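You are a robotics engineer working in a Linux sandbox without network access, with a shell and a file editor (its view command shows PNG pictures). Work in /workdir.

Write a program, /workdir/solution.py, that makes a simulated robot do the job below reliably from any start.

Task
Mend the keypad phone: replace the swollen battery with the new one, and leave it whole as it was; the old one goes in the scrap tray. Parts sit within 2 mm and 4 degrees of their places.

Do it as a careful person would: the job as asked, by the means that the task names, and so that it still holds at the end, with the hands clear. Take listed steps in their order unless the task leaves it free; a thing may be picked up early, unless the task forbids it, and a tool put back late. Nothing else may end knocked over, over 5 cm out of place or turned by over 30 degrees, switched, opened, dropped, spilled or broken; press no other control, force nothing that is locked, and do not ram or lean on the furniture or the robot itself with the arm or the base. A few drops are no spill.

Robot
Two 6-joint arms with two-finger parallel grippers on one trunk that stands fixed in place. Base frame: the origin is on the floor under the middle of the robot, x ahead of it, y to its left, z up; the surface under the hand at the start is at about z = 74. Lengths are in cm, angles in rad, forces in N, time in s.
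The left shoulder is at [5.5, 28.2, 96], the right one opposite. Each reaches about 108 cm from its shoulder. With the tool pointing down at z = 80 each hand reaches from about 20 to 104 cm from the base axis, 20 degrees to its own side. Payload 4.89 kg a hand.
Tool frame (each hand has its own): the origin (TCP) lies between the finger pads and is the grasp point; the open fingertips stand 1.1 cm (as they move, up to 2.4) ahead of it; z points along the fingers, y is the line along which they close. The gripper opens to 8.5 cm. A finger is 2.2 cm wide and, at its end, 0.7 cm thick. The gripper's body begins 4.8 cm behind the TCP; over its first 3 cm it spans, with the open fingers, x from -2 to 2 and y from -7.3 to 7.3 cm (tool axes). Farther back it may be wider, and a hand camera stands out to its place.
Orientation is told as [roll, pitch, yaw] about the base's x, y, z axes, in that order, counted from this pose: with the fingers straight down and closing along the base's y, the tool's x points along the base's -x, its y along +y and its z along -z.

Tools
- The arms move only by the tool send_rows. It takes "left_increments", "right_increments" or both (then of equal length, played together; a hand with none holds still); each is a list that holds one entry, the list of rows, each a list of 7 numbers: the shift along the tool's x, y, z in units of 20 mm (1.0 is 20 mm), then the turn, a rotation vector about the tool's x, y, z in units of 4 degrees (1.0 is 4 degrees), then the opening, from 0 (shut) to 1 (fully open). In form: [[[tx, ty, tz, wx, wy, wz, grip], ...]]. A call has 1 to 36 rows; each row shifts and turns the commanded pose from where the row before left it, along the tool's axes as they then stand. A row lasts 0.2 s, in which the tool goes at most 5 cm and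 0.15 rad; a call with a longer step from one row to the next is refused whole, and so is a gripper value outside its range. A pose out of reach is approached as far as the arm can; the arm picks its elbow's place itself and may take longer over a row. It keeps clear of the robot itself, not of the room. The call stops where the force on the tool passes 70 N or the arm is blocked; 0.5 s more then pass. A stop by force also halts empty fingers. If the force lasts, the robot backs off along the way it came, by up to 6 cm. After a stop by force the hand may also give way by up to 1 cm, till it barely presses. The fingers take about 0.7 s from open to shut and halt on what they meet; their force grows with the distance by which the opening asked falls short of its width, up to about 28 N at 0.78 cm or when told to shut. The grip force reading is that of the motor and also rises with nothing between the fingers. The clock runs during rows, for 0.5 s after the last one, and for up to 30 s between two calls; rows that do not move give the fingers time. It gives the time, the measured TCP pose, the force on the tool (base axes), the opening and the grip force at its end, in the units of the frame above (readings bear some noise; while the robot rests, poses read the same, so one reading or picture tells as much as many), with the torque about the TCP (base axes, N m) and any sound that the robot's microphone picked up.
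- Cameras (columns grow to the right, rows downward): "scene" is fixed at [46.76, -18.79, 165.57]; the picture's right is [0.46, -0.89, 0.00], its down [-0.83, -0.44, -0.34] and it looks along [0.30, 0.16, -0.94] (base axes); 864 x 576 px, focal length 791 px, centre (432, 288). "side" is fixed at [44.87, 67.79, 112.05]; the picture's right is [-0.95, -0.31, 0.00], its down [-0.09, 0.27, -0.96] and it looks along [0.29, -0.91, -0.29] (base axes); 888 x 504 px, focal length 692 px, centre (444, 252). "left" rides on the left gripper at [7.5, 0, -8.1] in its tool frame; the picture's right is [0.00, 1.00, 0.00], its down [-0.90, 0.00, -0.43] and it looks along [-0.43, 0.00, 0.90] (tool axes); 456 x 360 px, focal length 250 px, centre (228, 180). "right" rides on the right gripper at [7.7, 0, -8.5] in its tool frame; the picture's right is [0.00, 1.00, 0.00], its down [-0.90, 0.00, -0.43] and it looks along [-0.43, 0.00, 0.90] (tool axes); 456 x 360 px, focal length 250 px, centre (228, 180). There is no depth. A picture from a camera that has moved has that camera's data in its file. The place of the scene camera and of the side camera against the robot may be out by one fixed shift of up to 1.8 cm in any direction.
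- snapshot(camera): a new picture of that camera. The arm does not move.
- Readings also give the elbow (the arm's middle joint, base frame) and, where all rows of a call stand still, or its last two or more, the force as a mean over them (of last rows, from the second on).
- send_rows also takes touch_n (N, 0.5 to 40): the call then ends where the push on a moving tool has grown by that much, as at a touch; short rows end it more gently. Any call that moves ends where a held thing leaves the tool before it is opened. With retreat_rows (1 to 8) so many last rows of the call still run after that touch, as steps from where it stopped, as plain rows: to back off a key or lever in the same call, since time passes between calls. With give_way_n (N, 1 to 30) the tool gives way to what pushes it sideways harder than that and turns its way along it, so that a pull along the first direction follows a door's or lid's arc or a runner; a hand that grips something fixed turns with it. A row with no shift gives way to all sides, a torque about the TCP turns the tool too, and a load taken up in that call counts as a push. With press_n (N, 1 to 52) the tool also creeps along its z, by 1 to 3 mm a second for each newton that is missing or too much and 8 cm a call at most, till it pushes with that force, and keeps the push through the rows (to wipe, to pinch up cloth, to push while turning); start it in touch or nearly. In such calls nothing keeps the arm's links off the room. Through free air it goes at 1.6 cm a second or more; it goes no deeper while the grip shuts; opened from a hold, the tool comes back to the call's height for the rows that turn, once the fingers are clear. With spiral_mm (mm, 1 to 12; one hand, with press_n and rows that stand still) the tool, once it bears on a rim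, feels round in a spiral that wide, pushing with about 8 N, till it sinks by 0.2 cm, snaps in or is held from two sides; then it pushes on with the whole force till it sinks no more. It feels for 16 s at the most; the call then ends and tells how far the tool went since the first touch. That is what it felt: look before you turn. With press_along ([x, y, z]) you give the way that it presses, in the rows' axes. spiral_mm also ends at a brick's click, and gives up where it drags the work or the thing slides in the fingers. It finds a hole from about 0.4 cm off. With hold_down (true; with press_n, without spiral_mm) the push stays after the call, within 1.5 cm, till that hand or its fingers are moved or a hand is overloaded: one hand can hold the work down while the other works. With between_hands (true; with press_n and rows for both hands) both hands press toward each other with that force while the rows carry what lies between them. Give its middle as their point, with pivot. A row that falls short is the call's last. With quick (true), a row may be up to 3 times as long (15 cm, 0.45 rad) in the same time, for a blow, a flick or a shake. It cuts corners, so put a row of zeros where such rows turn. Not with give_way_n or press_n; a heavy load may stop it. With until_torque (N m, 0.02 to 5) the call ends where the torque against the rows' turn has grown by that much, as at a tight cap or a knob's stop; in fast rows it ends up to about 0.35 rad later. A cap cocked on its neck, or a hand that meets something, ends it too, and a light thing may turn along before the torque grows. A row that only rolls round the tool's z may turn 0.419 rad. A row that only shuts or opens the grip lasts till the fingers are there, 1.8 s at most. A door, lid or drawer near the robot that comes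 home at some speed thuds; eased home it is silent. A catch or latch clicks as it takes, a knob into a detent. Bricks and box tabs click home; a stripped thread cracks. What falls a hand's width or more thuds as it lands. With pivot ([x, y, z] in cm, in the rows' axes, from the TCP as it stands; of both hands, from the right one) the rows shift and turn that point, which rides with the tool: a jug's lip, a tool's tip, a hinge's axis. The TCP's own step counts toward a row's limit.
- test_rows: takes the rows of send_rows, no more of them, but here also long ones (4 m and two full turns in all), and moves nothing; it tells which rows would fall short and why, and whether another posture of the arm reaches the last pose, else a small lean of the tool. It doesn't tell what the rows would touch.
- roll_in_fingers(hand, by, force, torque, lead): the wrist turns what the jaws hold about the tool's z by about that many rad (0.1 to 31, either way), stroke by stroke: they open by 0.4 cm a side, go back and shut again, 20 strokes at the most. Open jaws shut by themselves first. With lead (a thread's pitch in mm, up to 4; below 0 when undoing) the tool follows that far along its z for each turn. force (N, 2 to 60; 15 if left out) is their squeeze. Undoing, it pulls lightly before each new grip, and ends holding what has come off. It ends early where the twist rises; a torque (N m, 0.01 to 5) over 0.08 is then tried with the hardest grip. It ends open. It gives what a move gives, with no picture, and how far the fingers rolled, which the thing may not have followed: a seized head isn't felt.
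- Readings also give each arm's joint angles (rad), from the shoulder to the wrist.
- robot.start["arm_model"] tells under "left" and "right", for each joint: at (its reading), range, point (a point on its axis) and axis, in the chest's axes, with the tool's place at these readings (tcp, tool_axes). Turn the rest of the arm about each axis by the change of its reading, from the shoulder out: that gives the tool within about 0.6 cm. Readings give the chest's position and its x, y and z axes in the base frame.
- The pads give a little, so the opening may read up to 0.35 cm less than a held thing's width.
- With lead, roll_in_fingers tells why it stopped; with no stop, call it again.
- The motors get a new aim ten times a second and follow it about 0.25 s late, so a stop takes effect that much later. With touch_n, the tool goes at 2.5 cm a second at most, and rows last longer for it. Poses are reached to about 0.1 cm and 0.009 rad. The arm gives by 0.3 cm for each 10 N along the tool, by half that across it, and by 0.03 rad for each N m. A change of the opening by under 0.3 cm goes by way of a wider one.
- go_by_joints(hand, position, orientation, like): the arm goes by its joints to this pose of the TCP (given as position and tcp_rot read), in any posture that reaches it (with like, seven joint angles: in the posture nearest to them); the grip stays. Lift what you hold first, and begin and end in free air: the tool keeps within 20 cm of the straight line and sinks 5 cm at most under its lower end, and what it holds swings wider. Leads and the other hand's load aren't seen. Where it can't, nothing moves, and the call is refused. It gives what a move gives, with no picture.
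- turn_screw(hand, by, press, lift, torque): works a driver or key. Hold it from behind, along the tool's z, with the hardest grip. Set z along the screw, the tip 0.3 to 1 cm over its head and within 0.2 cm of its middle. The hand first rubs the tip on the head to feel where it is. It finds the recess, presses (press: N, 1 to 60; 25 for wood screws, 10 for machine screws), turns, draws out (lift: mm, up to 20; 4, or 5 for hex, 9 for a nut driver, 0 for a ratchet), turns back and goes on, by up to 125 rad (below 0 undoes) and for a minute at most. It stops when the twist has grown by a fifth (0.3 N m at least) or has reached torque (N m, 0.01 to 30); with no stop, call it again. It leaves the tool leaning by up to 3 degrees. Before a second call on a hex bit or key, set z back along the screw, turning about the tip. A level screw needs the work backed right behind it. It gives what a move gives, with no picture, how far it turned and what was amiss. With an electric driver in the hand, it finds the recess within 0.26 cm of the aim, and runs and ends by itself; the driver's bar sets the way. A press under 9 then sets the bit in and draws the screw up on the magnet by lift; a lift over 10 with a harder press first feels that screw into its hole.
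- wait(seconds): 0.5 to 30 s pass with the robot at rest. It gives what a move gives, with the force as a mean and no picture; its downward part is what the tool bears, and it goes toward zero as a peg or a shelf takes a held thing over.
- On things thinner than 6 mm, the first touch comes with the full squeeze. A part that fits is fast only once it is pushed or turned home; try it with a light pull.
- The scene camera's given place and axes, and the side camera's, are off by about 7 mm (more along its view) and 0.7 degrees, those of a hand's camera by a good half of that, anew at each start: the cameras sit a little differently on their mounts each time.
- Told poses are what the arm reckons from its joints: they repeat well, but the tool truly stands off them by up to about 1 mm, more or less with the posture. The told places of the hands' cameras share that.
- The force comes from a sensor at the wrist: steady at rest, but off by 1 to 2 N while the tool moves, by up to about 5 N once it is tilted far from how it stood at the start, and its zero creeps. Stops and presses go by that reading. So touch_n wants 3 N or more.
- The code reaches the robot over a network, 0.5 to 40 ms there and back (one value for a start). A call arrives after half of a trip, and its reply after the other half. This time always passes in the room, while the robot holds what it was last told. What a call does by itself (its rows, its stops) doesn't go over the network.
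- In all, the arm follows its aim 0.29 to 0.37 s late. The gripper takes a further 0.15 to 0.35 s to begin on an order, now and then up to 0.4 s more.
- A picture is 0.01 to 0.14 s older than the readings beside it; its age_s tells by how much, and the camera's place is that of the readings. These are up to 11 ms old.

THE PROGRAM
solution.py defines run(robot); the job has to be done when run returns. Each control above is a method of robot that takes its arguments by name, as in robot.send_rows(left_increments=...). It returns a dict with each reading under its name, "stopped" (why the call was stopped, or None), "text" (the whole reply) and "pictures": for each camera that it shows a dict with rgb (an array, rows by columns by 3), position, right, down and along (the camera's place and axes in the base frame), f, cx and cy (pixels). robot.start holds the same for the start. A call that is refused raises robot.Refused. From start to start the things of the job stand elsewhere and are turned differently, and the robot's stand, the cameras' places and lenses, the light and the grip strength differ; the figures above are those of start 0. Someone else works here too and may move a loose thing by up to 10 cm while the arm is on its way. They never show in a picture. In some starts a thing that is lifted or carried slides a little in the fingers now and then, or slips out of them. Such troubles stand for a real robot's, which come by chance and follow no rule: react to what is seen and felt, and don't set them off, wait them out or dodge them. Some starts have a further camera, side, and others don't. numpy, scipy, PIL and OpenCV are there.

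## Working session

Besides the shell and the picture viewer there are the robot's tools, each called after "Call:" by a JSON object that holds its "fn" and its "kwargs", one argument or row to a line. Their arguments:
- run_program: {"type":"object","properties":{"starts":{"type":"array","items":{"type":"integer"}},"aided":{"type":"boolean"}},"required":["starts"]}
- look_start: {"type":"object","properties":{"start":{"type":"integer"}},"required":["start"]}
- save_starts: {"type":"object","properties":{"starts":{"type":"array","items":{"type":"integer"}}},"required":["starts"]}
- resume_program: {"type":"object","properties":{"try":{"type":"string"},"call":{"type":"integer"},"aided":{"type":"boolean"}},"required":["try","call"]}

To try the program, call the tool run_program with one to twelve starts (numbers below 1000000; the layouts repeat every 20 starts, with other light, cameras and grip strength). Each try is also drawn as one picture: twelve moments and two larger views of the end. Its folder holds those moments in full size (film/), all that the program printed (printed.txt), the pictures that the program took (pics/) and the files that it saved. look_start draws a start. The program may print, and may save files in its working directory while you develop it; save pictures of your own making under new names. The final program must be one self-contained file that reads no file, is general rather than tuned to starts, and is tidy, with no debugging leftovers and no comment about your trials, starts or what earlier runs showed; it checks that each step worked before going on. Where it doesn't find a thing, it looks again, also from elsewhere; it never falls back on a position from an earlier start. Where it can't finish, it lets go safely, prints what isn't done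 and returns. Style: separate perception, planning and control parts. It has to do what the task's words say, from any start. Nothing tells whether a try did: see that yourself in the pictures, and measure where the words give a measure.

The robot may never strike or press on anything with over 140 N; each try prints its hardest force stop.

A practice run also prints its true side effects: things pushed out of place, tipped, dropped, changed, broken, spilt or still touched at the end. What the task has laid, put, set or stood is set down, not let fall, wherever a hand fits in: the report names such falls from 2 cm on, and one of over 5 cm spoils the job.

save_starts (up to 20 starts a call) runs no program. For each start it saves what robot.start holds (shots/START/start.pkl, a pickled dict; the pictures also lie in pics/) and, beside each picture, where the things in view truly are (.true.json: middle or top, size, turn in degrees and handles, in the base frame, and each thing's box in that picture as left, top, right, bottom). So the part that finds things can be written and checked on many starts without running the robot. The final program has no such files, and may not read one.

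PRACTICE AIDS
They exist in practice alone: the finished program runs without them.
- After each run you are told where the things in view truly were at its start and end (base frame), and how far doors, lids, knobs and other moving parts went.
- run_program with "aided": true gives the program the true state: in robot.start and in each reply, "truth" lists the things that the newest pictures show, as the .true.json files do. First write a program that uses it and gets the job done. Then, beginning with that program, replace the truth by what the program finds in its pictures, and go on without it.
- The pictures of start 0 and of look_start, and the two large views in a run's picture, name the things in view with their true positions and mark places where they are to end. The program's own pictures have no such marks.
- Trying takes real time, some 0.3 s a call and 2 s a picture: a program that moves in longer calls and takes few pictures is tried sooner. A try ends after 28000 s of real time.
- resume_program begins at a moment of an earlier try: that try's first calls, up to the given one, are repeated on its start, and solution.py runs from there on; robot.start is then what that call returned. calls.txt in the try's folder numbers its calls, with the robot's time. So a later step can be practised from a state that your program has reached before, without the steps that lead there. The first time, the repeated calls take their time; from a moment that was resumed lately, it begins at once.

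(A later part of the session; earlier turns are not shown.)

```bash
cd /workdir; cat src/a_geometry.py src/b_parts.py src/d_planning.py src/e_control.py
```

```text
"""Replace the swollen battery of a keypad phone.

The left hand holds the phone down while the right one pulls the back cover off and lays it
on the mat. The rubber seal comes out with the old battery stuck in it; both are set on the
cover, where the seal is lifted off the battery. The old battery goes to the scrap tray, and
the new battery, the seal and the cover go into the phone in that order.

Lengths are in cm, angles in rad, forces in N.
"""
import math
from collections import namedtuple

import cv2
import numpy as np
from scipy.optimize import least_squares
from scipy.spatial.transform import Rotation

# ======================================================================================
# Geometry
# ======================================================================================

UP = np.array([0.0, 0.0, 1.0])
FINGERS_DOWN = np.diag([-1.0, 1.0, -1.0])
FULLY_OPEN = 8.5
TABLE_HEIGHT = 74.0


def turn(vector):
    return Rotation.from_rotvec(vector).as_matrix()


def turn_vector(matrix):
    return Rotation.from_matrix(matrix).as_rotvec()


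def wrap(angle, period=2 * math.pi):
    return (angle + period / 2) % period - period / 2


class Frame:
    """A rigid pose. `a @ b` chains two poses, `a(points)` maps points out of the frame."""

    def __init__(self, position, axes):
        self.position = np.array(position, float)
        self.axes = np.array(axes, float)

    @classmethod
    def level(cls, x=0.0, y=0.0, z=0.0, yaw=0.0):
        return cls([x, y, z], turn(yaw * UP))

    def __matmul__(self, other):
        return Frame(self(other.position), self.axes @ other.axes)

    def __call__(self, points):
        return np.asarray(points) @ self.axes.T + self.position

    def inverse(self):
        return Frame(-self.axes.T @ self.position, self.axes.T)

    def shifted(self, offset):
        return Frame(self.position + offset, self.axes)

    def at_height(self, z):
        return self.shifted((z - self.z) * UP)

    def levelled(self, z):
        return Frame.level(*self.position[:2], z, self.yaw)

    def distance(self, other):
        """Distance in the plane of the table."""
        return float(np.linalg.norm((self.position - other.position)[:2]))

    @property
    def z(self):
        return float(self.position[2])

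    @property
    def yaw(self):
        return math.atan2(self.axes[1, 0], self.axes[0, 0])

    @property
    def tilt(self):
        return math.acos(min(1.0, abs(self.axes[2, 2])))


def fingertip_reach(opening):
    """How far the fingertips stand ahead of the TCP; the finger links swing on an arc."""
    return math.sqrt(5.715 ** 2 - (opening / 2 - 0.49) ** 2) - 3.245


def grid(xs, ys, zs):
    return np.array([[x, y, z] for x in xs for y in ys for z in zs], float)


def finger_hulls(opening):
    """Corner points, in the tool frame, that enclose each finger and its links."""
    tip, inner = fingertip_reach(opening), opening / 2
    pad = grid((-1.25, 1.25), (inner - 0.1, inner + 1.0), (tip + 0.2, tip - 4.0))
    base = grid((-1.5, 1.5), (inner - 0.1, inner + 1.6), (tip - 3.8, tip - 6.0))
    knuckle = grid((-1.5, 1.5), (inner + 1.4, inner + 3.1), (tip - 4.7, tip - 6.0))
    root = grid((-2.1, 2.1), (0.8, 7.0), (-6.6, -7.2))
    parts = [pad, np.vstack([base, knuckle]), np.vstack([knuckle, base[1::2], root])]
    return [part * [1, side, 1] for part in parts for side in (-1, 1)]


# ======================================================================================
# The things of the job
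#
# A thing's frame lies in the middle of its underside, with x running from the phone's
# head to its foot. The phone's own frame lies under the middle of its battery bay.
# ======================================================================================

# Points that show (or do not show) a colour; they find a thing roughly. The points come
# in layers of height, and it is enough if one layer agrees.
Patch = namedtuple('Patch', 'layers colour present')
# Points along an edge of a face that is `colour`; they place a thing exactly. An edge
# with a wall of the same colour below it is seen at the wall's foot from that side.
Edge = namedtuple('Edge', 'points outward wall colour')
Thing = namedtuple('Thing', 'name size symmetric patches edges')

SIDES = {'head': (-1, 0), 'foot': (1, 0), 'left': (0, 1), 'right': (0, -1)}


def area(xs, ys, z, colour, present=True, count=5):
    points = grid(np.linspace(*xs, count + 1), np.linspace(*ys, count), [z])
    return Patch([points], colour, present)


def border(xs, ys, zs, margin, colour, present):
    """A ring of points around a rectangle; a negative margin puts it inside."""
    xs, ys = (xs[0] - margin, xs[1] + margin), (ys[0] - margin, ys[1] + margin)
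    layers = [np.vstack([grid(np.linspace(*xs, 9)[1:-1], ys, [z]),
                         grid(xs, np.linspace(*ys, 7)[1:-1], [z])]) for z in zs]
    return Patch(layers, colour, present)


def outline(xs, ys, z, colour, wall=0.0, corner=0.2, sides=tuple(SIDES)):
    edges = []
    for side in sides:
        nx, ny = SIDES[side]
        low, high = ys if nx else xs
        inset = min(corner, (high - low) / 2)
        run = np.linspace(low + inset, high - inset, 1 + int((high - low - 2 * inset) / 0.25))
        points = grid([xs[nx > 0]], run, [z]) if nx else grid(run, [ys[ny > 0]], [z])
        edges.append(Edge(points, np.array([nx, ny, 0.0]), wall, colour))
    return edges


def span(length):
    return -length / 2, length / 2


def plain_patches(size, colour):
    """Patches for a box that is all of one colour."""
    xs, ys, top = span(size[0]), span(size[1]), size[2]
    return [area(span(size[0] * 0.7), span(size[1] * 0.7), top, colour),
            border(xs, ys, [top], -0.3, colour, True),
            border(xs, ys, [0.0, top], 0.4, colour, False)]


COVER_SIZE = (9.6, 5.4, 1.05)
SEAL_SIZE = (6.3, 4.3, 0.9)
BATTERY_SIZE = (5.6, 3.6, 0.6)
TRAY_SIZE = (13.0, 11.0, 2.4)
TRAY_FLOOR = 0.4
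PEDESTAL_HEIGHT = 1.3
BAY_FLOOR = 1.0
BAY_RIM = 0.2
PHONE_TOP = BAY_FLOOR + COVER_SIZE[2]
PHONE_SIZE = (12.4, 5.4, PHONE_TOP)
PHONE_X, PHONE_Y = (-7.6, 4.8), span(5.4)
HEAD_X = (-7.6, -4.8)
CONTACT_X, CONTACT_Y = (-2.73, -1.99), (-1.56, -0.07)


def stripe_edges(z):
    return [edge for x in range(-3, 4)
            for edge in outline((x - 0.12, x + 0.12), span(3.6), z, 'dark')]


def battery_contact():
    return area((CONTACT_X[0] + 0.2, CONTACT_X[1] - 0.2), (CONTACT_Y[0] + 0.2, CONTACT_Y[1] - 0.2),
                BATTERY_SIZE[2], 'yellow', count=3)


HEAD_PATCH = area((-7.2, -5.2), span(4.4), PHONE_TOP, 'dark')
HEAD_EDGES = outline(HEAD_X, PHONE_Y, PHONE_TOP - 0.1, 'dark', PHONE_TOP - 0.2, 0.8,
                     ('head', 'left', 'right'))

CLOSED_PHONE = Thing(
    'phone', PHONE_SIZE, False,
    [area(span(7.0), span(4.0), PHONE_TOP, 'yellow'), HEAD_PATCH,
     border(span(9.6), PHONE_Y, [PHONE_TOP], -0.3, 'yellow', True),
     border(span(9.6), PHONE_Y, [BAY_FLOOR, PHONE_TOP], 0.4, 'yellow', False)],
    stripe_edges(PHONE_TOP) + HEAD_EDGES
    + outline(span(9.6), PHONE_Y, PHONE_TOP - 0.1, 'yellow', 0.95, 0.8, ('left', 'right')))

OPEN_PHONE = Thing(
    'phone', PHONE_SIZE, False,
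    [HEAD_PATCH, border(span(9.6), PHONE_Y, [BAY_FLOOR], -0.17, 'dark', True),
     border(PHONE_X, PHONE_Y, [0.0, PHONE_TOP], 0.5, 'dark', False)],
    HEAD_EDGES
    + outline(span(9.6), PHONE_Y, BAY_FLOOR - 0.1, 'dark', 0.8, 0.8, ('foot', 'left', 'right'))
    + outline(span(8.86), span(4.63), BAY_FLOOR, 'light', 0.0, 1.2, ('head', 'left', 'right')))

COVER = Thing(
    'back cover', COVER_SIZE, True, plain_patches(COVER_SIZE, 'yellow'),
    stripe_edges(COVER_SIZE[2])
    + outline(span(9.6), span(5.4), COVER_SIZE[2] - 0.1, 'yellow', 0.95, 0.8))


def seal_of_width(width):
    """The seal is soft: between the fingers it is as narrow as their opening."""
    length, _, height = SEAL_SIZE
    return Thing('seal', (length, width, height), True,
                 plain_patches((length, width, height), 'orange'),
                 outline(span(length), span(width), height - 0.1, 'orange', height - 0.1, 0.5))


SEAL = seal_of_width(SEAL_SIZE[1])

NEW_BATTERY = Thing(
    'new battery', BATTERY_SIZE, False,
    [battery_contact(), border(span(5.6), span(3.6), [0.6], -0.3, 'blue', True),
     border(span(5.6), span(3.6), [0.6], 0.4, 'blue', False)],
    outline(span(5.47), span(3.47), 0.6, 'blue')
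    + outline(CONTACT_X, CONTACT_Y, 0.6, 'yellow'))

OLD_BATTERY = Thing(
    'old battery', BATTERY_SIZE, False,
    [battery_contact(), area((-1.4, 2.0), span(2.0), 0.6, 'stain'),
     area((-2.6, -2.2), (0.3, 1.5), 0.6, 'grey', count=3),
     area((-1.7, 2.4), span(2.8), 0.6, 'grey')],
    outline(CONTACT_X, CONTACT_Y, 0.6, 'yellow'))

TRAY = Thing(
    'scrap tray', TRAY_SIZE, True, plain_patches(TRAY_SIZE, 'red'),
    outline(span(13.0), span(11.0), TRAY_SIZE[2] - 0.1, 'red', 1.5, 1.2))

LOOSE_PARTS = (COVER.name, SEAL.name, NEW_BATTERY.name, OLD_BATTERY.name)


def body_corners(thing, margin=0.0):
    length, width, height = thing.size
    xs = PHONE_X if thing.name == 'phone' else span(length)
    return grid((xs[0] - margin, xs[1] + margin), span(width + 2 * margin), (0.0, height))


# ======================================================================================
# Planning
# ======================================================================================

# How a thing is taken: the hand's heading against the thing's length, the opening to come
# with, the height of the fingertips over its underside, and the widths that mean "held".
Grip = namedtuple('Grip', 'heading opening tip_height widths')

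COVER_GRIP = Grip(math.pi, 7.0, 0.25, (5.1, 5.7))
SEAL_GRIP = Grip(math.pi, 5.5, 0.12, (1.5, 4.2))
NEW_BATTERY_GRIP = Grip(math.pi, 5.0, 0.25, (3.3, 3.9))
OLD_BATTERY_GRIP = Grip(-math.pi / 2, 6.6, 0.1, (5.3, 5.9))
GRIPS = {COVER.name: COVER_GRIP, SEAL.name: SEAL_GRIP, NEW_BATTERY.name: NEW_BATTERY_GRIP,
         OLD_BATTERY.name: OLD_BATTERY_GRIP}

# The seal is wider than this in the fingers only while the battery is in it.
FILLED_SEAL_WIDTH = 3.2
# Where the seal lies across the parked cover before and after it leaves the battery.
SEAL_BEFORE = Frame.level(-2.2, 0.0, COVER_SIZE[2], math.pi / 2)
SEAL_AFTER = Frame.level(2.15, 0.0, COVER_SIZE[2], math.pi / 2)
IN_PHONE = Frame.level(z=BAY_FLOOR)

LOOK_HEIGHT = 7.0
CARRY_HEIGHT = 2.9
MIDDLE_HEADING = 0.45
HELPER_LEAN = 0.5
PRESS_OPENING = 5.3


def hand_pose(position, heading):
    """The hand with its fingers down; its camera looks along the heading."""
    return Frame(position, turn(heading * UP) @ FINGERS_DOWN)


def heading_of(hand):
    return wrap(hand.yaw + math.pi)


def grasp(thing, width):
    """The hand's pose in the thing's frame once the fingers have shut to this width."""
    grip = GRIPS[thing.name]
    return hand_pose((grip.tip_height + fingertip_reach(width)) * UP, grip.heading)


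def viewpoint(thing, pose, table):
    """From here the hand camera sees the thing as it will be grasped."""
    heading = pose.yaw + GRIPS.get(thing.name, COVER_GRIP).heading
    if thing is OLD_BATTERY or thing is TRAY:
        heading = MIDDLE_HEADING + wrap(heading - MIDDLE_HEADING, math.pi)
    return hand_pose([*pose.position[:2], table + LOOK_HEIGHT], heading)


def calibration_viewpoints(phone, table):
    """Poses that see the phone from several sides, heights and offsets."""
    toward_robot = -phone.axes[:, 1] * np.sign(phone.axes[0, 1])
    middle, heading = phone.at_height(table).position, phone.yaw + math.pi
    return [hand_pose(middle + 10 * UP + 7 * toward_robot - 3 * phone.axes[:, 0], heading),
            hand_pose(middle + 11 * UP - 2 * phone.axes[:, 0], heading - 2.3),
            hand_pose(middle + 8 * UP - phone.axes[:, 0], heading - 1.3)]


def search_viewpoints(mat, around):
    """Wider and wider views: first around the last known place, then all over the mat."""
    z = TABLE_HEIGHT + 20
    low, high = mat.low + [12, 8, 0], mat.high - [6, 8, 0]
    if around is not None:
        for ahead, heading in ((3.0, 0.0), (11.0, 0.0), (0.0, 1.3)):
            x, y, _ = np.clip(around.position + [ahead, 0, 0], low, high)
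            yield hand_pose([x, y, z], heading)
    for heading in (0.0, 0.9):
        for x in np.linspace(low[0], high[0], 3):
            for y in (0.8 * high[1] + 0.2 * low[1], 0.2 * high[1] + 0.8 * low[1]):
                yield hand_pose([x, y, z], heading)


def low_search_viewpoints(mat, around, heading, z):
    """Views around the last known place for a hand that has to stay low over the mat."""
    for ahead, aside in ((10, 0), (10, -7), (3, -8), (-4, -6), (-4, 6), (3, 8), (10, 7)):
        place = around.position + turn(heading * UP) @ [ahead, aside, 0.0]
        x, y, _ = np.clip(place, mat.low + [-3, 0, 0], mat.high - [5, 3, 0])
        yield hand_pose([x, y, z], heading)


def outside_by(thing, pose, points):
    """How far the points lie outside of the thing's outline; negative inside."""
    corners = body_corners(thing)[:, :2]
    local = pose.inverse()(points)[..., :2]
    return np.maximum(corners.min(axis=0) - local, local - corners.max(axis=0)).max(axis=-1)


def parking_place(mat, phone, obstacles, table):
    """A free place near the phone for the cover and for the fingers that work around it.

    Across the phone is best: then the seal gets onto the cover without a turn.
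    """
    free = mat.free.copy()
    for thing, pose in obstacles:
        free &= outside_by(thing, pose, Mat.CELLS) > 0.5
    room = cv2.distanceTransform(np.uint8(free), cv2.DIST_L2, 5) * Mat.CELL
    footprint = grid(np.linspace(-7.2, 5.8, 9), np.linspace(-4.6, 4.6, 7), [0.0])
    places = mat.points(1.0)
    options = []
    for askew in np.radians([0, 25, -25, 50, -50]):
        yaw = phone.yaw - math.pi / 2 + askew
        points = places[:, None] + footprint @ turn(yaw * UP).T
        cells = np.round((points - Mat.CELLS[0, 0]) / Mat.CELL).astype(int)
        clearance = room[np.clip(cells[..., 0], 0, len(room) - 1),
                         np.clip(cells[..., 1], 0, room.shape[1] - 1)].min(axis=1)
        merit = (np.minimum(clearance, 2.0) - 0.8 * abs(askew)
                 - 0.05 * np.linalg.norm(places - phone.position, axis=1) - 10 * (clearance == 0))
        best = np.argmax(merit)
        options.append((merit[best], Frame.level(*places[best, :2], table, yaw)))
    return max(options, key=lambda option: option[0])[1]


def hold_down_pose(phone, mat):
    """The helper's fingertips on the phone's head, the hand leaning away from the cover.

    It swings aside where it would reach the leaflet that stands behind the mat.
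    """
    head = phone([np.mean(HEAD_X), 0.0, PHONE_TOP])
    outward = wrap(phone.yaw + math.pi)
    for swing in np.radians([0, 10, 20, 30, 40]):
        lean = outward + swing
        camera_x = head[0] + 14.3 * math.cos(lean) + 3.0 * abs(math.sin(lean))
        if camera_x < mat.high[0] + 3.0 and lean > 0.85:
            break
    axes = turn((lean - math.pi) * UP) @ turn([0.0, -HELPER_LEAN, 0.0]) @ FINGERS_DOWN
    head = head - 0.4 * swing * phone.axes[:, 0]
    return Frame(head - fingertip_reach(0.0) * axes[:, 2] + 1.1 * math.sin(HELPER_LEAN) * UP, axes)


def press_pose(top, tray):
    """One fingertip on this pose, the other beside the phone: on the robot's side if it can."""
    across = top.axes[:, 1] * -np.sign(top.axes[0, 1])
    half = PRESS_OPENING / 2 + 0.35
    if tray is not None and outside_by(TRAY, tray, top.position + 2 * half * across) < 1.8:
        across = -across
    position = top.position + half * across + fingertip_reach(PRESS_OPENING) * UP
    return hand_pose(position, top.yaw + math.pi)


def sits_in(pose, place, slack):
    return (pose.distance(place) < slack and abs(wrap(pose.yaw - place.yaw)) < 0.3 * slack
            and abs(pose.z - place.z) < 0.5 and pose.tilt < 0.1)


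# ======================================================================================
# Control
# ======================================================================================

# Lengths of a row, which lasts 0.2 s.
FAST, STEADY, SLOW, CREEP = 4.0, 2.0, 0.4, 0.1
TURN_PER_ROW = 0.14
TOUCH = 3.5


class Setback(Exception):
    """Something did not go as planned; the step has to look afresh."""


class Arm:
    """One arm, moved to absolute poses by rows of increments."""

    def __init__(self, robot, side):
        self.robot, self.side = robot, side
        self.read(robot.start)
        self.aim = self.pose
        self.opening = FULLY_OPEN

    def read(self, reply):
        rotation = Rotation.from_euler('xyz', reply[self.side + '_tcp_rot']).as_matrix()
        self.pose = Frame(reply[self.side + '_position'], rotation @ FINGERS_DOWN)
        self.width = reply[self.side + '_grip_width']
        self.heard = ' '.join(line for line in reply['text'].splitlines() if 'heard' in line)

    def rows(self, start, end, step):
        """Rows along a straight line. The wrist turns the way that its range allows."""
        headings = [wrap(heading_of(pose) - MIDDLE_HEADING) for pose in (start, end)]
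        if abs(headings[1] - headings[0]) > 2.5:
            half_turn = turn((headings[1] - headings[0]) / 2 * UP)
            middle = Frame((start.position + end.position) / 2, half_turn @ start.axes)
            return self.rows(start, middle, step) + self.rows(middle, end, step)
        shift, rotation = end.position - start.position, turn_vector(start.axes.T @ end.axes)
        count = max(1, math.ceil(np.linalg.norm(shift) / step - 0.01),
                    math.ceil(np.linalg.norm(rotation) / TURN_PER_ROW))
        return [[*(shift @ start.axes @ turn(rotation * k / count) / count / 2.0),
                 *(rotation / count / math.radians(4.0))] for k in range(count)]

    def send(self, rows, **options):
        """Play rows; True if they ran to their end."""
        rows = [[*map(float, row), min(1.0, self.opening / FULLY_OPEN)] for row in rows]
        for first in range(0, len(rows), 36):
            increments = {self.side + '_increments': [rows[first:first + 36]]}
            reply = self.robot.send_rows(**increments, **options)
            self.read(reply)
            if reply['stopped']:
                self.aim = self.pose
                return False
        return True

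    def move(self, *legs, opening=None, rest=0, **options):
        """Go through legs of (pose, row length); False if the move was stopped on the way."""
        if opening is not None:
            self.opening = opening
        rows = []
        for target, step in legs:
            rows += self.rows(self.aim, target, step)
            self.aim = target
        if not self.send(rows + [[0.0] * 6] * rest, **options):
            return False
        miss = self.aim.inverse() @ self.pose
        if np.linalg.norm(miss.position) > 1.0 or np.linalg.norm(turn_vector(miss.axes)) > 0.1:
            self.aim = self.pose
            raise Setback(f'the {self.side} arm fell short of a pose')
        self.aim = self.aim @ Frame(0.4 * miss.position, turn(0.4 * turn_vector(miss.axes)))
        return True

    def travel(self, target, opening=None):
        """Go to a pose through free air, rising first if the hand is low."""
        legs = [(target, FAST)]
        safe = min(target.z, TABLE_HEIGHT + LOOK_HEIGHT - 0.5)
        if self.aim.z < safe - 0.3:
            legs.insert(0, (self.aim.at_height(safe), STEADY))
        if not self.move(*legs, opening=opening, rest=1):
            raise Setback(f'the {self.side} arm was stopped on its way')

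    def set_opening(self, opening):
        self.opening = opening
        self.send([[0.0] * 6])

    def feel_down(self, target, overshoot, approach=0.5, opening=None):
        """Come down on a pose gently. Gives the height over it of the touch, or None."""
        legs = [(target.shifted(-overshoot * UP), CREEP)]
        if self.aim.z > target.z + approach + 0.1:
            legs.insert(0, (target.shifted(approach * UP), SLOW))
        if self.move(*legs, opening=opening, touch_n=TOUCH):
            return None
        return self.pose.z - target.z

    def hold_down(self, force):
        way = [float(value) for value in -UP @ self.aim.axes]
        self.send([[0.0] * 6] * 5, press_n=force, press_along=way, hold_down=True)

    def back_off(self, distance, opening):
        """Draw the hand back along its fingers, out of any push that it keeps up."""
        self.opening = opening
        self.send(self.rows(self.aim, self.aim @ Frame.level(z=-distance), STEADY) + [[0.0] * 6])
        self.aim = self.pose
```

```bash
cd /workdir; cat src/c_perception.py; cat dev/trace.py
```

```text
# ======================================================================================
# Perception
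# ======================================================================================

# How each colour stands out from its surroundings, as weights on red, green and blue.
CONTRAST = {
    'dark': (-0.33, -0.33, -0.33), 'light': (0.33, 0.33, 0.33), 'yellow': (0.5, 0.5, -1.0),
    'orange': (1.0, -1.0, 0.0), 'red': (1.0, -1.0, 0.0), 'blue': (-1.0, 0.0, 1.0),
}


def ramp(values, low, high):
    return np.clip((values - low) / (high - low), 0.0, 1.0)


class View:
    """A picture, the camera that took it, and which of its pixels are blocked."""

    def __init__(self, picture, mount_error=np.zeros(6)):
        self.rgb = picture['rgb'].astype(np.float32)
        self.focal = picture['f']
        self.centre = np.array([picture['cx'], picture['cy']]) - 0.5
        axes = np.column_stack([picture['right'], picture['down'], picture['along']])
        self.told = Frame(picture['position'], Rotation.from_matrix(axes).as_matrix())
        self.clear = np.ones(self.rgb.shape[:2], np.float32)
        self.remount(mount_error)
        self.balance(np.full(3, np.percentile(self.rgb, 70)))

    def remount(self, error):
        self.camera = self.told @ Frame(error[:3], turn(error[3:]))

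    def project(self, points):
        local = (points - self.camera.position) @ self.camera.axes
        return self.centre + self.focal * local[..., :2] / np.maximum(local[..., 2:], 0.5)

    def sample(self, image, points):
        """The image's values at points of the room; 0 for those outside of the picture."""
        pixels = self.project(points).astype(np.float32)
        rows = pixels.reshape(-1, pixels.shape[-2], 2)
        values = [cv2.remap(image, chunk, None, cv2.INTER_LINEAR)
                  for chunk in np.array_split(rows, 1 + len(rows) // 30000)]
        return np.concatenate(values).reshape(pixels.shape[:-1] + image.shape[2:])

    def block(self, points):
        """Ignore whatever lies behind the convex body with these corners."""
        hull = cv2.convexHull(np.round(self.project(points)).astype(np.int32))
        cv2.fillConvexPoly(self.clear, hull, 0.0)

    def balance(self, mat_colour):
        """Scale the colours so that the mat is a neutral 1, and sort the pixels by colour."""
        self.image = (self.rgb / mat_colour).astype(np.float32)
        smooth = cv2.GaussianBlur(self.image, (0, 0), 0.7)
        hue, saturation, value = cv2.split(cv2.cvtColor(smooth, cv2.COLOR_RGB2HSV))

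        def tint(middle, width, least):
            near = 1 - ramp(np.abs(wrap(hue - middle, 360)), width, width + 5)
            return near * ramp(saturation, least, least + 0.1) * ramp(value, 0.15, 0.25)

        self.colours = {
            'yellow': tint(47, 14, 0.3), 'orange': tint(18, 8, 0.35), 'red': tint(356, 10, 0.2),
            'blue': tint(215, 18, 0.3), 'stain': tint(42, 25, 0.0) * (1 - ramp(saturation, 0.4, 0.5)),
            'dark': 1 - ramp(value, 0.5, 0.62),
            'grey': (1 - ramp(saturation, 0.3, 0.4)) * ramp(value, 0.3, 0.4),
        }


class Mat:
    """The work mat: its extent and which of its cells are free."""

    CELL = 0.25
    CELLS = np.stack(np.meshgrid(np.arange(25.0, 105.0, CELL), np.arange(-55.0, 55.0, CELL),
                                 [TABLE_HEIGHT], indexing='ij'), -1)[:, :, 0]

    def __init__(self, free):
        self.free = free
        self.low, self.high = self.CELLS[free].min(axis=0), self.CELLS[free].max(axis=0)

    @classmethod
    def find(cls, view):
        """The mat is the warmest of the large, plain, light areas of the table."""
        plan = view.sample(view.image * view.clear[..., None], cls.CELLS)
        logs = np.log(cv2.GaussianBlur(plan, (0, 0), 1.0) + 0.02)
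        light = logs.mean(axis=2)
        warmth = cv2.GaussianBlur(logs[..., 0] - logs[..., 2], (0, 0), 1.0)
        slope = np.hypot(*np.gradient(light)) + np.hypot(*np.gradient(warmth))
        plain = (slope < 0.03) & (light > -0.7) & (np.abs(warmth) < 0.3)
        count, labels, stats, _ = cv2.connectedComponentsWithStats(np.uint8(plain), connectivity=4)
        large = [k for k in range(1, count) if stats[k, cv2.CC_STAT_AREA] * cls.CELL ** 2 > 450]
        if not large:
            return None
        best = max(large, key=lambda k: np.median(warmth[labels == k]))
        return cls(cv2.morphologyEx(np.uint8(labels == best), cv2.MORPH_CLOSE, np.ones((3, 3))) > 0)

    def points(self, spacing, margin=0.0):
        """A grid of points over the mat and a margin around it."""
        xs, ys = (np.arange(self.low[k] - margin, self.high[k] + margin, spacing) for k in (0, 1))
        return grid(xs, ys, [TABLE_HEIGHT])

    def colour_in(self, view):
        """The mat's colour in a picture, or None where too little of it shows."""
        points = self.points(0.5, -1.0)
        colours = view.sample(view.rgb, points)[view.sample(view.clear, points) > 0.99]
        colours = colours[np.ptp(colours, axis=1) < 0.15 * colours.max(axis=1)]
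        if len(colours) < 100:
            return None
        brightness = colours.sum(axis=1)
        return np.median(colours[brightness >= np.percentile(brightness, 40)], axis=0)


def colour_match(thing, view, poses):
    """For each pose (rows of x, y, z, yaw): the share of the thing's colour patches that
    agrees with the picture, and the share that can be seen at all."""
    cos, sin = np.cos(poses[:, 3:]), np.sin(poses[:, 3:])
    agreeing, seen = [], []
    for patch in thing.patches:
        colour = view.colours[patch.colour]
        image = np.dstack([(colour if patch.present else 1 - colour) * view.clear, view.clear])
        layers = []
        for x, y, z in (layer.T for layer in patch.layers):
            turned = np.stack(np.broadcast_arrays(cos * x - sin * y, sin * x + cos * y, z), -1)
            layers.append(view.sample(image, poses[:, None, :3] + turned))
        shares = np.max(layers, axis=0).mean(axis=1)
        agreeing.append(shares[:, 0])
        seen.append(shares[:, 1])
    return np.mean(agreeing, axis=0), np.mean(seen, axis=0)


def match(thing, view, poses):
    """Improve the best of the poses by a narrowing random search; None if none fits."""
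    random = np.random.default_rng(0)
    for spread in (0.5, 0.3, 0.2, 0.1, 0.05, 0.0):
        agreeing, seen = colour_match(thing, view, poses)
        order = np.argsort(0.6 * seen - agreeing)
        best, best_seen, best_agreeing = poses[order[:12]], seen[order[0]], agreeing[order[0]]
        steps = random.normal(size=(600, 4)) * spread * [1, 1, 0, 1.5 / thing.size[0]]
        poses = np.vstack([best, np.resize(best, steps.shape) + steps])
    if best_seen > 0.15 and best_agreeing > 0.75 * best_seen:
        return Frame.level(*best[0])
    return None


def pose_rows(pose):
    return np.array([[*pose.position, pose.yaw]])


def poses_anywhere(thing, view, mat, z):
    """Poses that put the thing's first patch on each place that has its colour."""
    patch = thing.patches[0]
    anchor = patch.layers[0].mean(axis=0)
    places = mat.points(0.3, -1.0 if patch.colour == 'dark' else 5.0)
    places[:, 2] = z + anchor[2]
    places = places[view.sample(view.colours[patch.colour] * view.clear, places) > 0.5]
    places = places[::1 + len(places) // 700]
    return np.vstack([np.column_stack([places - turn(yaw * UP) @ anchor, np.full(len(places), yaw)])
                      for yaw in np.arange(-math.pi, math.pi, math.pi / 15)])


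def edge_points(thing, view, pose):
    """The thing's edge points: where they are, where the foot of the wall below them is if
    that faces the camera, their outward ways and their contrasts."""
    eye = pose.inverse()(view.camera.position)
    rims, feet, outward, contrasts = [], [], [], []
    for edge in thing.edges:
        wall_shows = (eye - edge.points[0]) @ edge.outward > 0
        feet.append(edge.points - wall_shows * edge.wall * UP)
        rims.append(feet[-1] if edge.colour == 'dark' else edge.points)
        outward += [edge.outward] * len(edge.points)
        contrasts += [CONTRAST[edge.colour]] * len(edge.points)
    return np.vstack(rims), np.vstack(feet), np.array(outward), np.array(contrasts)


def steepest_fall(view, points, outward, contrasts, reach):
    """How far outward of each point its colour ends (nan if it does not), and whether the
    point can be seen."""
    step = 0.025
    offsets = np.arange(-reach, reach + step / 2, step)
    lines = points[:, None] + outward[:, None] * offsets[:, None]
    inner, outer = (view.sample(view.image, lines + side * outward[:, None]) for side in (-0.06, 0.06))
    fall = cv2.GaussianBlur(np.einsum('nkc,nc->nk', inner - outer, contrasts), (0, 1), 1.5, sigmaY=0.01)
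    visible = view.sample(view.clear, lines[:, np.abs(offsets) < reach / 2]).min(axis=1) > 0.99
    peak = 1 + np.argmax(fall[:, 1:-1], axis=1)
    before, top, after = (fall[np.arange(len(fall)), peak + k] for k in (-1, 0, 1))
    found = offsets[peak] + step * 0.5 * (before - after) / (before - 2 * top + after - 1e-9)
    return np.where(visible & (top > np.maximum(0.05, np.maximum(before, after))), found, np.nan), visible


Sighting = namedtuple('Sighting', 'view points outward pixels normals possible')


def sight_edges(thing, view, pose, reach):
    """Find each edge point in the picture, within `reach` of where the pose puts it.

    Depending on the light, a coloured wall stands out at its rim or at its foot.
    """
    rims, feet, outward, contrasts = edge_points(thing, view, pose)
    (at_rim, _), (at_foot, visible) = (
        steepest_fall(view, pose(points), outward @ pose.axes.T, contrasts, reach) for points in (rims, feet))
    use_rim = np.isnan(at_foot) | (np.abs(at_rim) < np.abs(at_foot))
    found = np.where(use_rim, at_rim, at_foot)
    rows = visible & ~np.isnan(found)
    points, outward = np.where(use_rim[:, None], rims, feet)[rows], outward[rows]
    pixels = view.project(pose(points + outward * found[rows, None]))
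    along = view.project(pose(points + 0.1 * np.cross(UP, outward))) - view.project(pose(points))
    normals = along[:, ::-1] * [1, -1] / np.linalg.norm(along, axis=1, keepdims=True)
    return Sighting(view, points, outward, pixels, normals, int(visible.sum()))


def edge_misses(sighting, pose):
    """The distance in pixels from each sighted edge point to where the pose puts it."""
    expected = sighting.view.project(pose(sighting.points))
    return ((expected - sighting.pixels) * sighting.normals).sum(axis=1)


# How far a fit may be expected to move a pose: shifts along, then turns about, its axes.
SLIDING = np.array([1.0, 1.0, 0.0, 0.0, 0.0, 0.3])
TUMBLING = np.array([1.0, 1.0, 1.0, 0.3, 0.3, 0.3])
SLIPPING = np.array([1.0, 0.3, 0.5, 0.0, 0.1, 0.02])
MOUNT_PLAY = np.array([0.3, 0.3, 0.5, 0.01, 0.01, 0.01])
EDGE_TOLERANCE = 1.2

Fit = namedtuple('Fit', 'pose quality')


def nudged(pose, change):
    return pose @ Frame(change[:3], turn(change[3:]))


def fit_edges(thing, view, pose, freedom=SLIDING):
    """Fit a pose to the edges; its quality is the share of visible edge points that agree."""
    def misses(values):
        return np.concatenate([edge_misses(sighting, nudged(pose, values * freedom)), 0.3 * values])

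    best = np.zeros(6)
    for reach, tolerance in ((0.45, 2.0), (0.3, 1.0), (0.2, 0.5), (0.2, 0.5)):
        sighting = sight_edges(thing, view, nudged(pose, best * freedom), reach)
        best = least_squares(misses, best, loss='cauchy', f_scale=tolerance, max_nfev=12).x
    hits = sighting.outward[np.abs(misses(best)[:-6]) < EDGE_TOLERANCE]
    pinned_down = np.abs(hits).sum(axis=0)[:2].min() >= 4
    return Fit(nudged(pose, best * freedom), pinned_down * len(hits) / max(1, sighting.possible))


def fit_mount_error(thing, views, guess):
    """The camera's mounting error that makes views of one level thing agree, or None."""
    sightings = []
    for view in views:
        fit = fit_edges(thing, view, match(thing, view, pose_rows(guess)) or guess, TUMBLING)
        if fit.quality > 0.8:
            sightings.append(sight_edges(thing, view, fit.pose, 0.2))
    if len(sightings) < 3:
        return None

    def misses(values):
        for view in views:
            view.remount(values[6:] * MOUNT_PLAY)
        pose = nudged(guess, values[:6] * SLIDING)
        return np.concatenate([edge_misses(sighting, pose) for sighting in sightings] + [0.3 * values])

    best = least_squares(misses, np.zeros(12), loss='soft_l1').x
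    best = least_squares(misses, best, loss='cauchy', f_scale=0.5).x
    return best[6:] * MOUNT_PLAY if np.mean(np.abs(misses(best)) < EDGE_TOLERANCE) > 0.9 else None


def along_sight(thing, view, pose, z):
    """The level pose at another height whose top shows at the same place of the picture."""
    eye, top = view.camera.position, pose.position + thing.size[2] * UP
    moved = top + (top - eye) * (z - pose.z) / (top[2] - eye[2])
    return Frame.level(*moved[:2], z, pose.yaw)


def measure(thing, view, starts, supports):
    """The pose that a thing has near one of the starting poses, or None.

    It is taken to lie level at one of the heights that `supports` gives for its place,
    unless its edges clearly say otherwise.
    """
    rough = match(thing, view, starts) if len(starts) else None
    if rough is None:
        return None
    fits = []
    for z in supports(rough):
        fits.append(fit_edges(thing, view, along_sight(thing, view, rough, z)))
        if fits[-1].quality > 0.85:
            return fits[-1].pose
    level = max(fits, key=lambda fit: fit.quality)
    free = fit_edges(thing, view, level.pose, TUMBLING)
    if free.quality < max(0.75, level.quality + 0.1):
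        return level.pose if level.quality > 0.6 else None
    is_loose = thing.name in LOOSE_PARTS
    if free.pose.tilt < 0.08 and abs(free.pose.z - level.pose.z) < (0.4 if is_loose else 1.2):
        return along_sight(thing, view, free.pose, level.pose.z)
    return free.pose if is_loose else None


def facing_like(thing, pose, guess):
    """Of the two poses that a symmetric thing can be said to have, the one nearer the guess."""
    if thing.symmetric and abs(wrap(pose.yaw - guess.yaw)) > math.pi / 2:
        return pose @ Frame.level(yaw=math.pi)
    return pose


def find(thing, view, guess, supports, mat=None):
    """Look for a thing near the guess and then, if a mat is given, anywhere on that."""
    pose = measure(thing, view, pose_rows(guess), supports)
    if pose is None and mat is not None:
        pose = measure(thing, view, poses_anywhere(thing, view, mat, guess.z), supports)
    return pose and facing_like(thing, pose, guess)


def find_held(thing, view, guess):
    """Where a thing lies in the fingers, in which it may have slid; None if it is not seen."""
    fit = fit_edges(thing, view, guess)
    if fit.quality < 0.85:
        rough = match(thing, view, pose_rows(guess)) or guess
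        slid = max((fit_edges(thing, view, start, SLIPPING) for start in (guess, rough)),
                   key=lambda option: option.quality)
        if slid.quality > fit.quality + 0.1:
            fit = slid
    return fit.pose if fit.quality > 0.6 else None




# ---------------- development tracing (not part of the solution) ----------------
import pickle, time as _time, traceback
np.set_printoptions(precision=2, suppress=True, linewidth=200)
_print = print
def _log(*a):
    with open('log.txt', 'a') as f: _print(*a, file=f)
def print(*a): _print(*a); _log('##', *a)
_NAMES = {'phone':'keypad phone','back cover':'yellow back cover','seal':'battery seal','new battery':'new battery','old battery':'swollen battery','scrap tray':'scrap tray'}
class _Proxy:
    def __init__(s, robot): s.r = robot; s.start = robot.start; s.Refused = robot.Refused; s.n = 0; s.truth = {}; s.clock = 0; s.last = robot.start
    def _t(s, r):
        t = r.get('truth')
        if isinstance(t, dict): t = t.get('things', t)
        if t: s.truth = {x['name']: x for x in t}
    def send_rows(s, **k):
        r = s.r.send_rows(**k); s.n += 1; s._t(r); s.last = r
        side = 'left' if 'left_increments' in k else 'right'
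        extra = [e for e in r['text'].split('chest axes')[-1].split('\n')[1:] if 'truth' not in e]
        o = ','.join(x for x in k if 'incr' not in x)
        _log(f"   {s.n} [{r['clock']:.1f}] {side[0]} n={len(k[side+'_increments'][0])} {o} p={np.array(r[side+'_position'])} F={np.array(r[side+'_force'])} w={r[side+'_grip_width']} gf={r[side+'_grip_force']}", ' | '.join(e.replace("the force on the tool changed by as much as was asked; the commanded pose now lies on the row's line, as far along as the tool got",'TOUCH').replace('(right hand): ','').replace('(left hand): ','')[:200] for e in extra))
        return r
    def snapshot(s, camera):
        r = s.r.snapshot(camera=camera); s.n += 1; s._t(r)
        _log(f'   {s.n} snap {camera}')
        J = _JOB[0]
        pickle.dump(dict(pic=r['pictures'][camera], truth=s.truth, hand=(J.hand.pose.position, J.hand.pose.axes), width=J.hand.width, mount=J.mount_error, table=J.table,
                         held=J.held and (J.held.thing.name, J.held.in_hand.position, J.held.in_hand.axes), mat=J.mat and (J.mat.low, J.mat.high),
                         poses={k: (v.position, v.axes) for k, v in J.poses.items()}), open(f's{s.n:03d}.pkl', 'wb'))
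        return r
_JOB = []
_find = find; _find_held = find_held
def _report(thing, p, what):
    t = _JOB[0].robot.truth.get(_NAMES[thing.name]); e = ''
    if p is not None:
        e = f'{p.position} yaw {math.degrees(p.yaw):.1f} tilt {math.degrees(p.tilt):.1f}'
        if t:
            T = Frame.level(*t['centre'][:2], t['foot_top_z'][0], math.radians(t['yaw'])) @ Frame.level(1.4*(thing.name == 'phone'))
            e += f"  ERR {T.inverse()(p.position)} {wrap(math.degrees(p.yaw-T.yaw), 90 if thing is TRAY else 360):+.1f} true tilt {t.get('tilt')}"
    elif t: e = f"None (true {t['centre']} {t['yaw']} t{t.get('tilt')})"
    _log(f'      {what} {thing.name}: {e or None} q={_Q}')
    return p
def find(thing, *a):
    _Q.clear(); return _report(thing, _find(thing, *a), 'find')
def find_held(thing, view, guess):
    _Q.clear(); p = _find_held(thing, view, guess)
    return _report(thing, p, 'held' + ('' if p is None else str(guess.inverse()(p.position))))
_Q = []
_fit_edges = fit_edges
def fit_edges(*a):
    f = _fit_edges(*a); _Q.append(round(float(f.quality), 2)); return f
_fme = fit_mount_error
def fit_mount_error(*a):
    _Q.clear(); e = _fme(*a); _log('      CAL', _Q, e is not None and np.round(e*[1,1,1,57.3,57.3,57.3], 3)); return e
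_init = Repair.__init__
def _new_init(self, robot):
    _JOB[:] = [self]; _init(self, robot)
Repair.__init__ = _new_init
def _logged(cls, name):
    f = getattr(cls, name)
    def g(self, *a, **k):
        _log(f'{name}', *[x.name for x in a if isinstance(x, Thing)])
        r = f(self, *a, **k)
        if name in ('lower', 'press_home', 'survey'): _log(f'   -> {name}', r, f'table {self.table:.2f}' if name == 'survey' else '')
        return r
    setattr(cls, name, g)
for _n in ('survey','calibrate','take_cover_off','pull','free_old_battery','slide_seal_off','scrap_old_battery','fit','insert','press_home','take','lower','search','let_go'): _logged(Repair, _n)
_run = run
def run(robot):
    try: _run(_Proxy(robot))
    except Exception: traceback.print_exc(); print(traceback.format_exc()); _log(traceback.format_exc())
```

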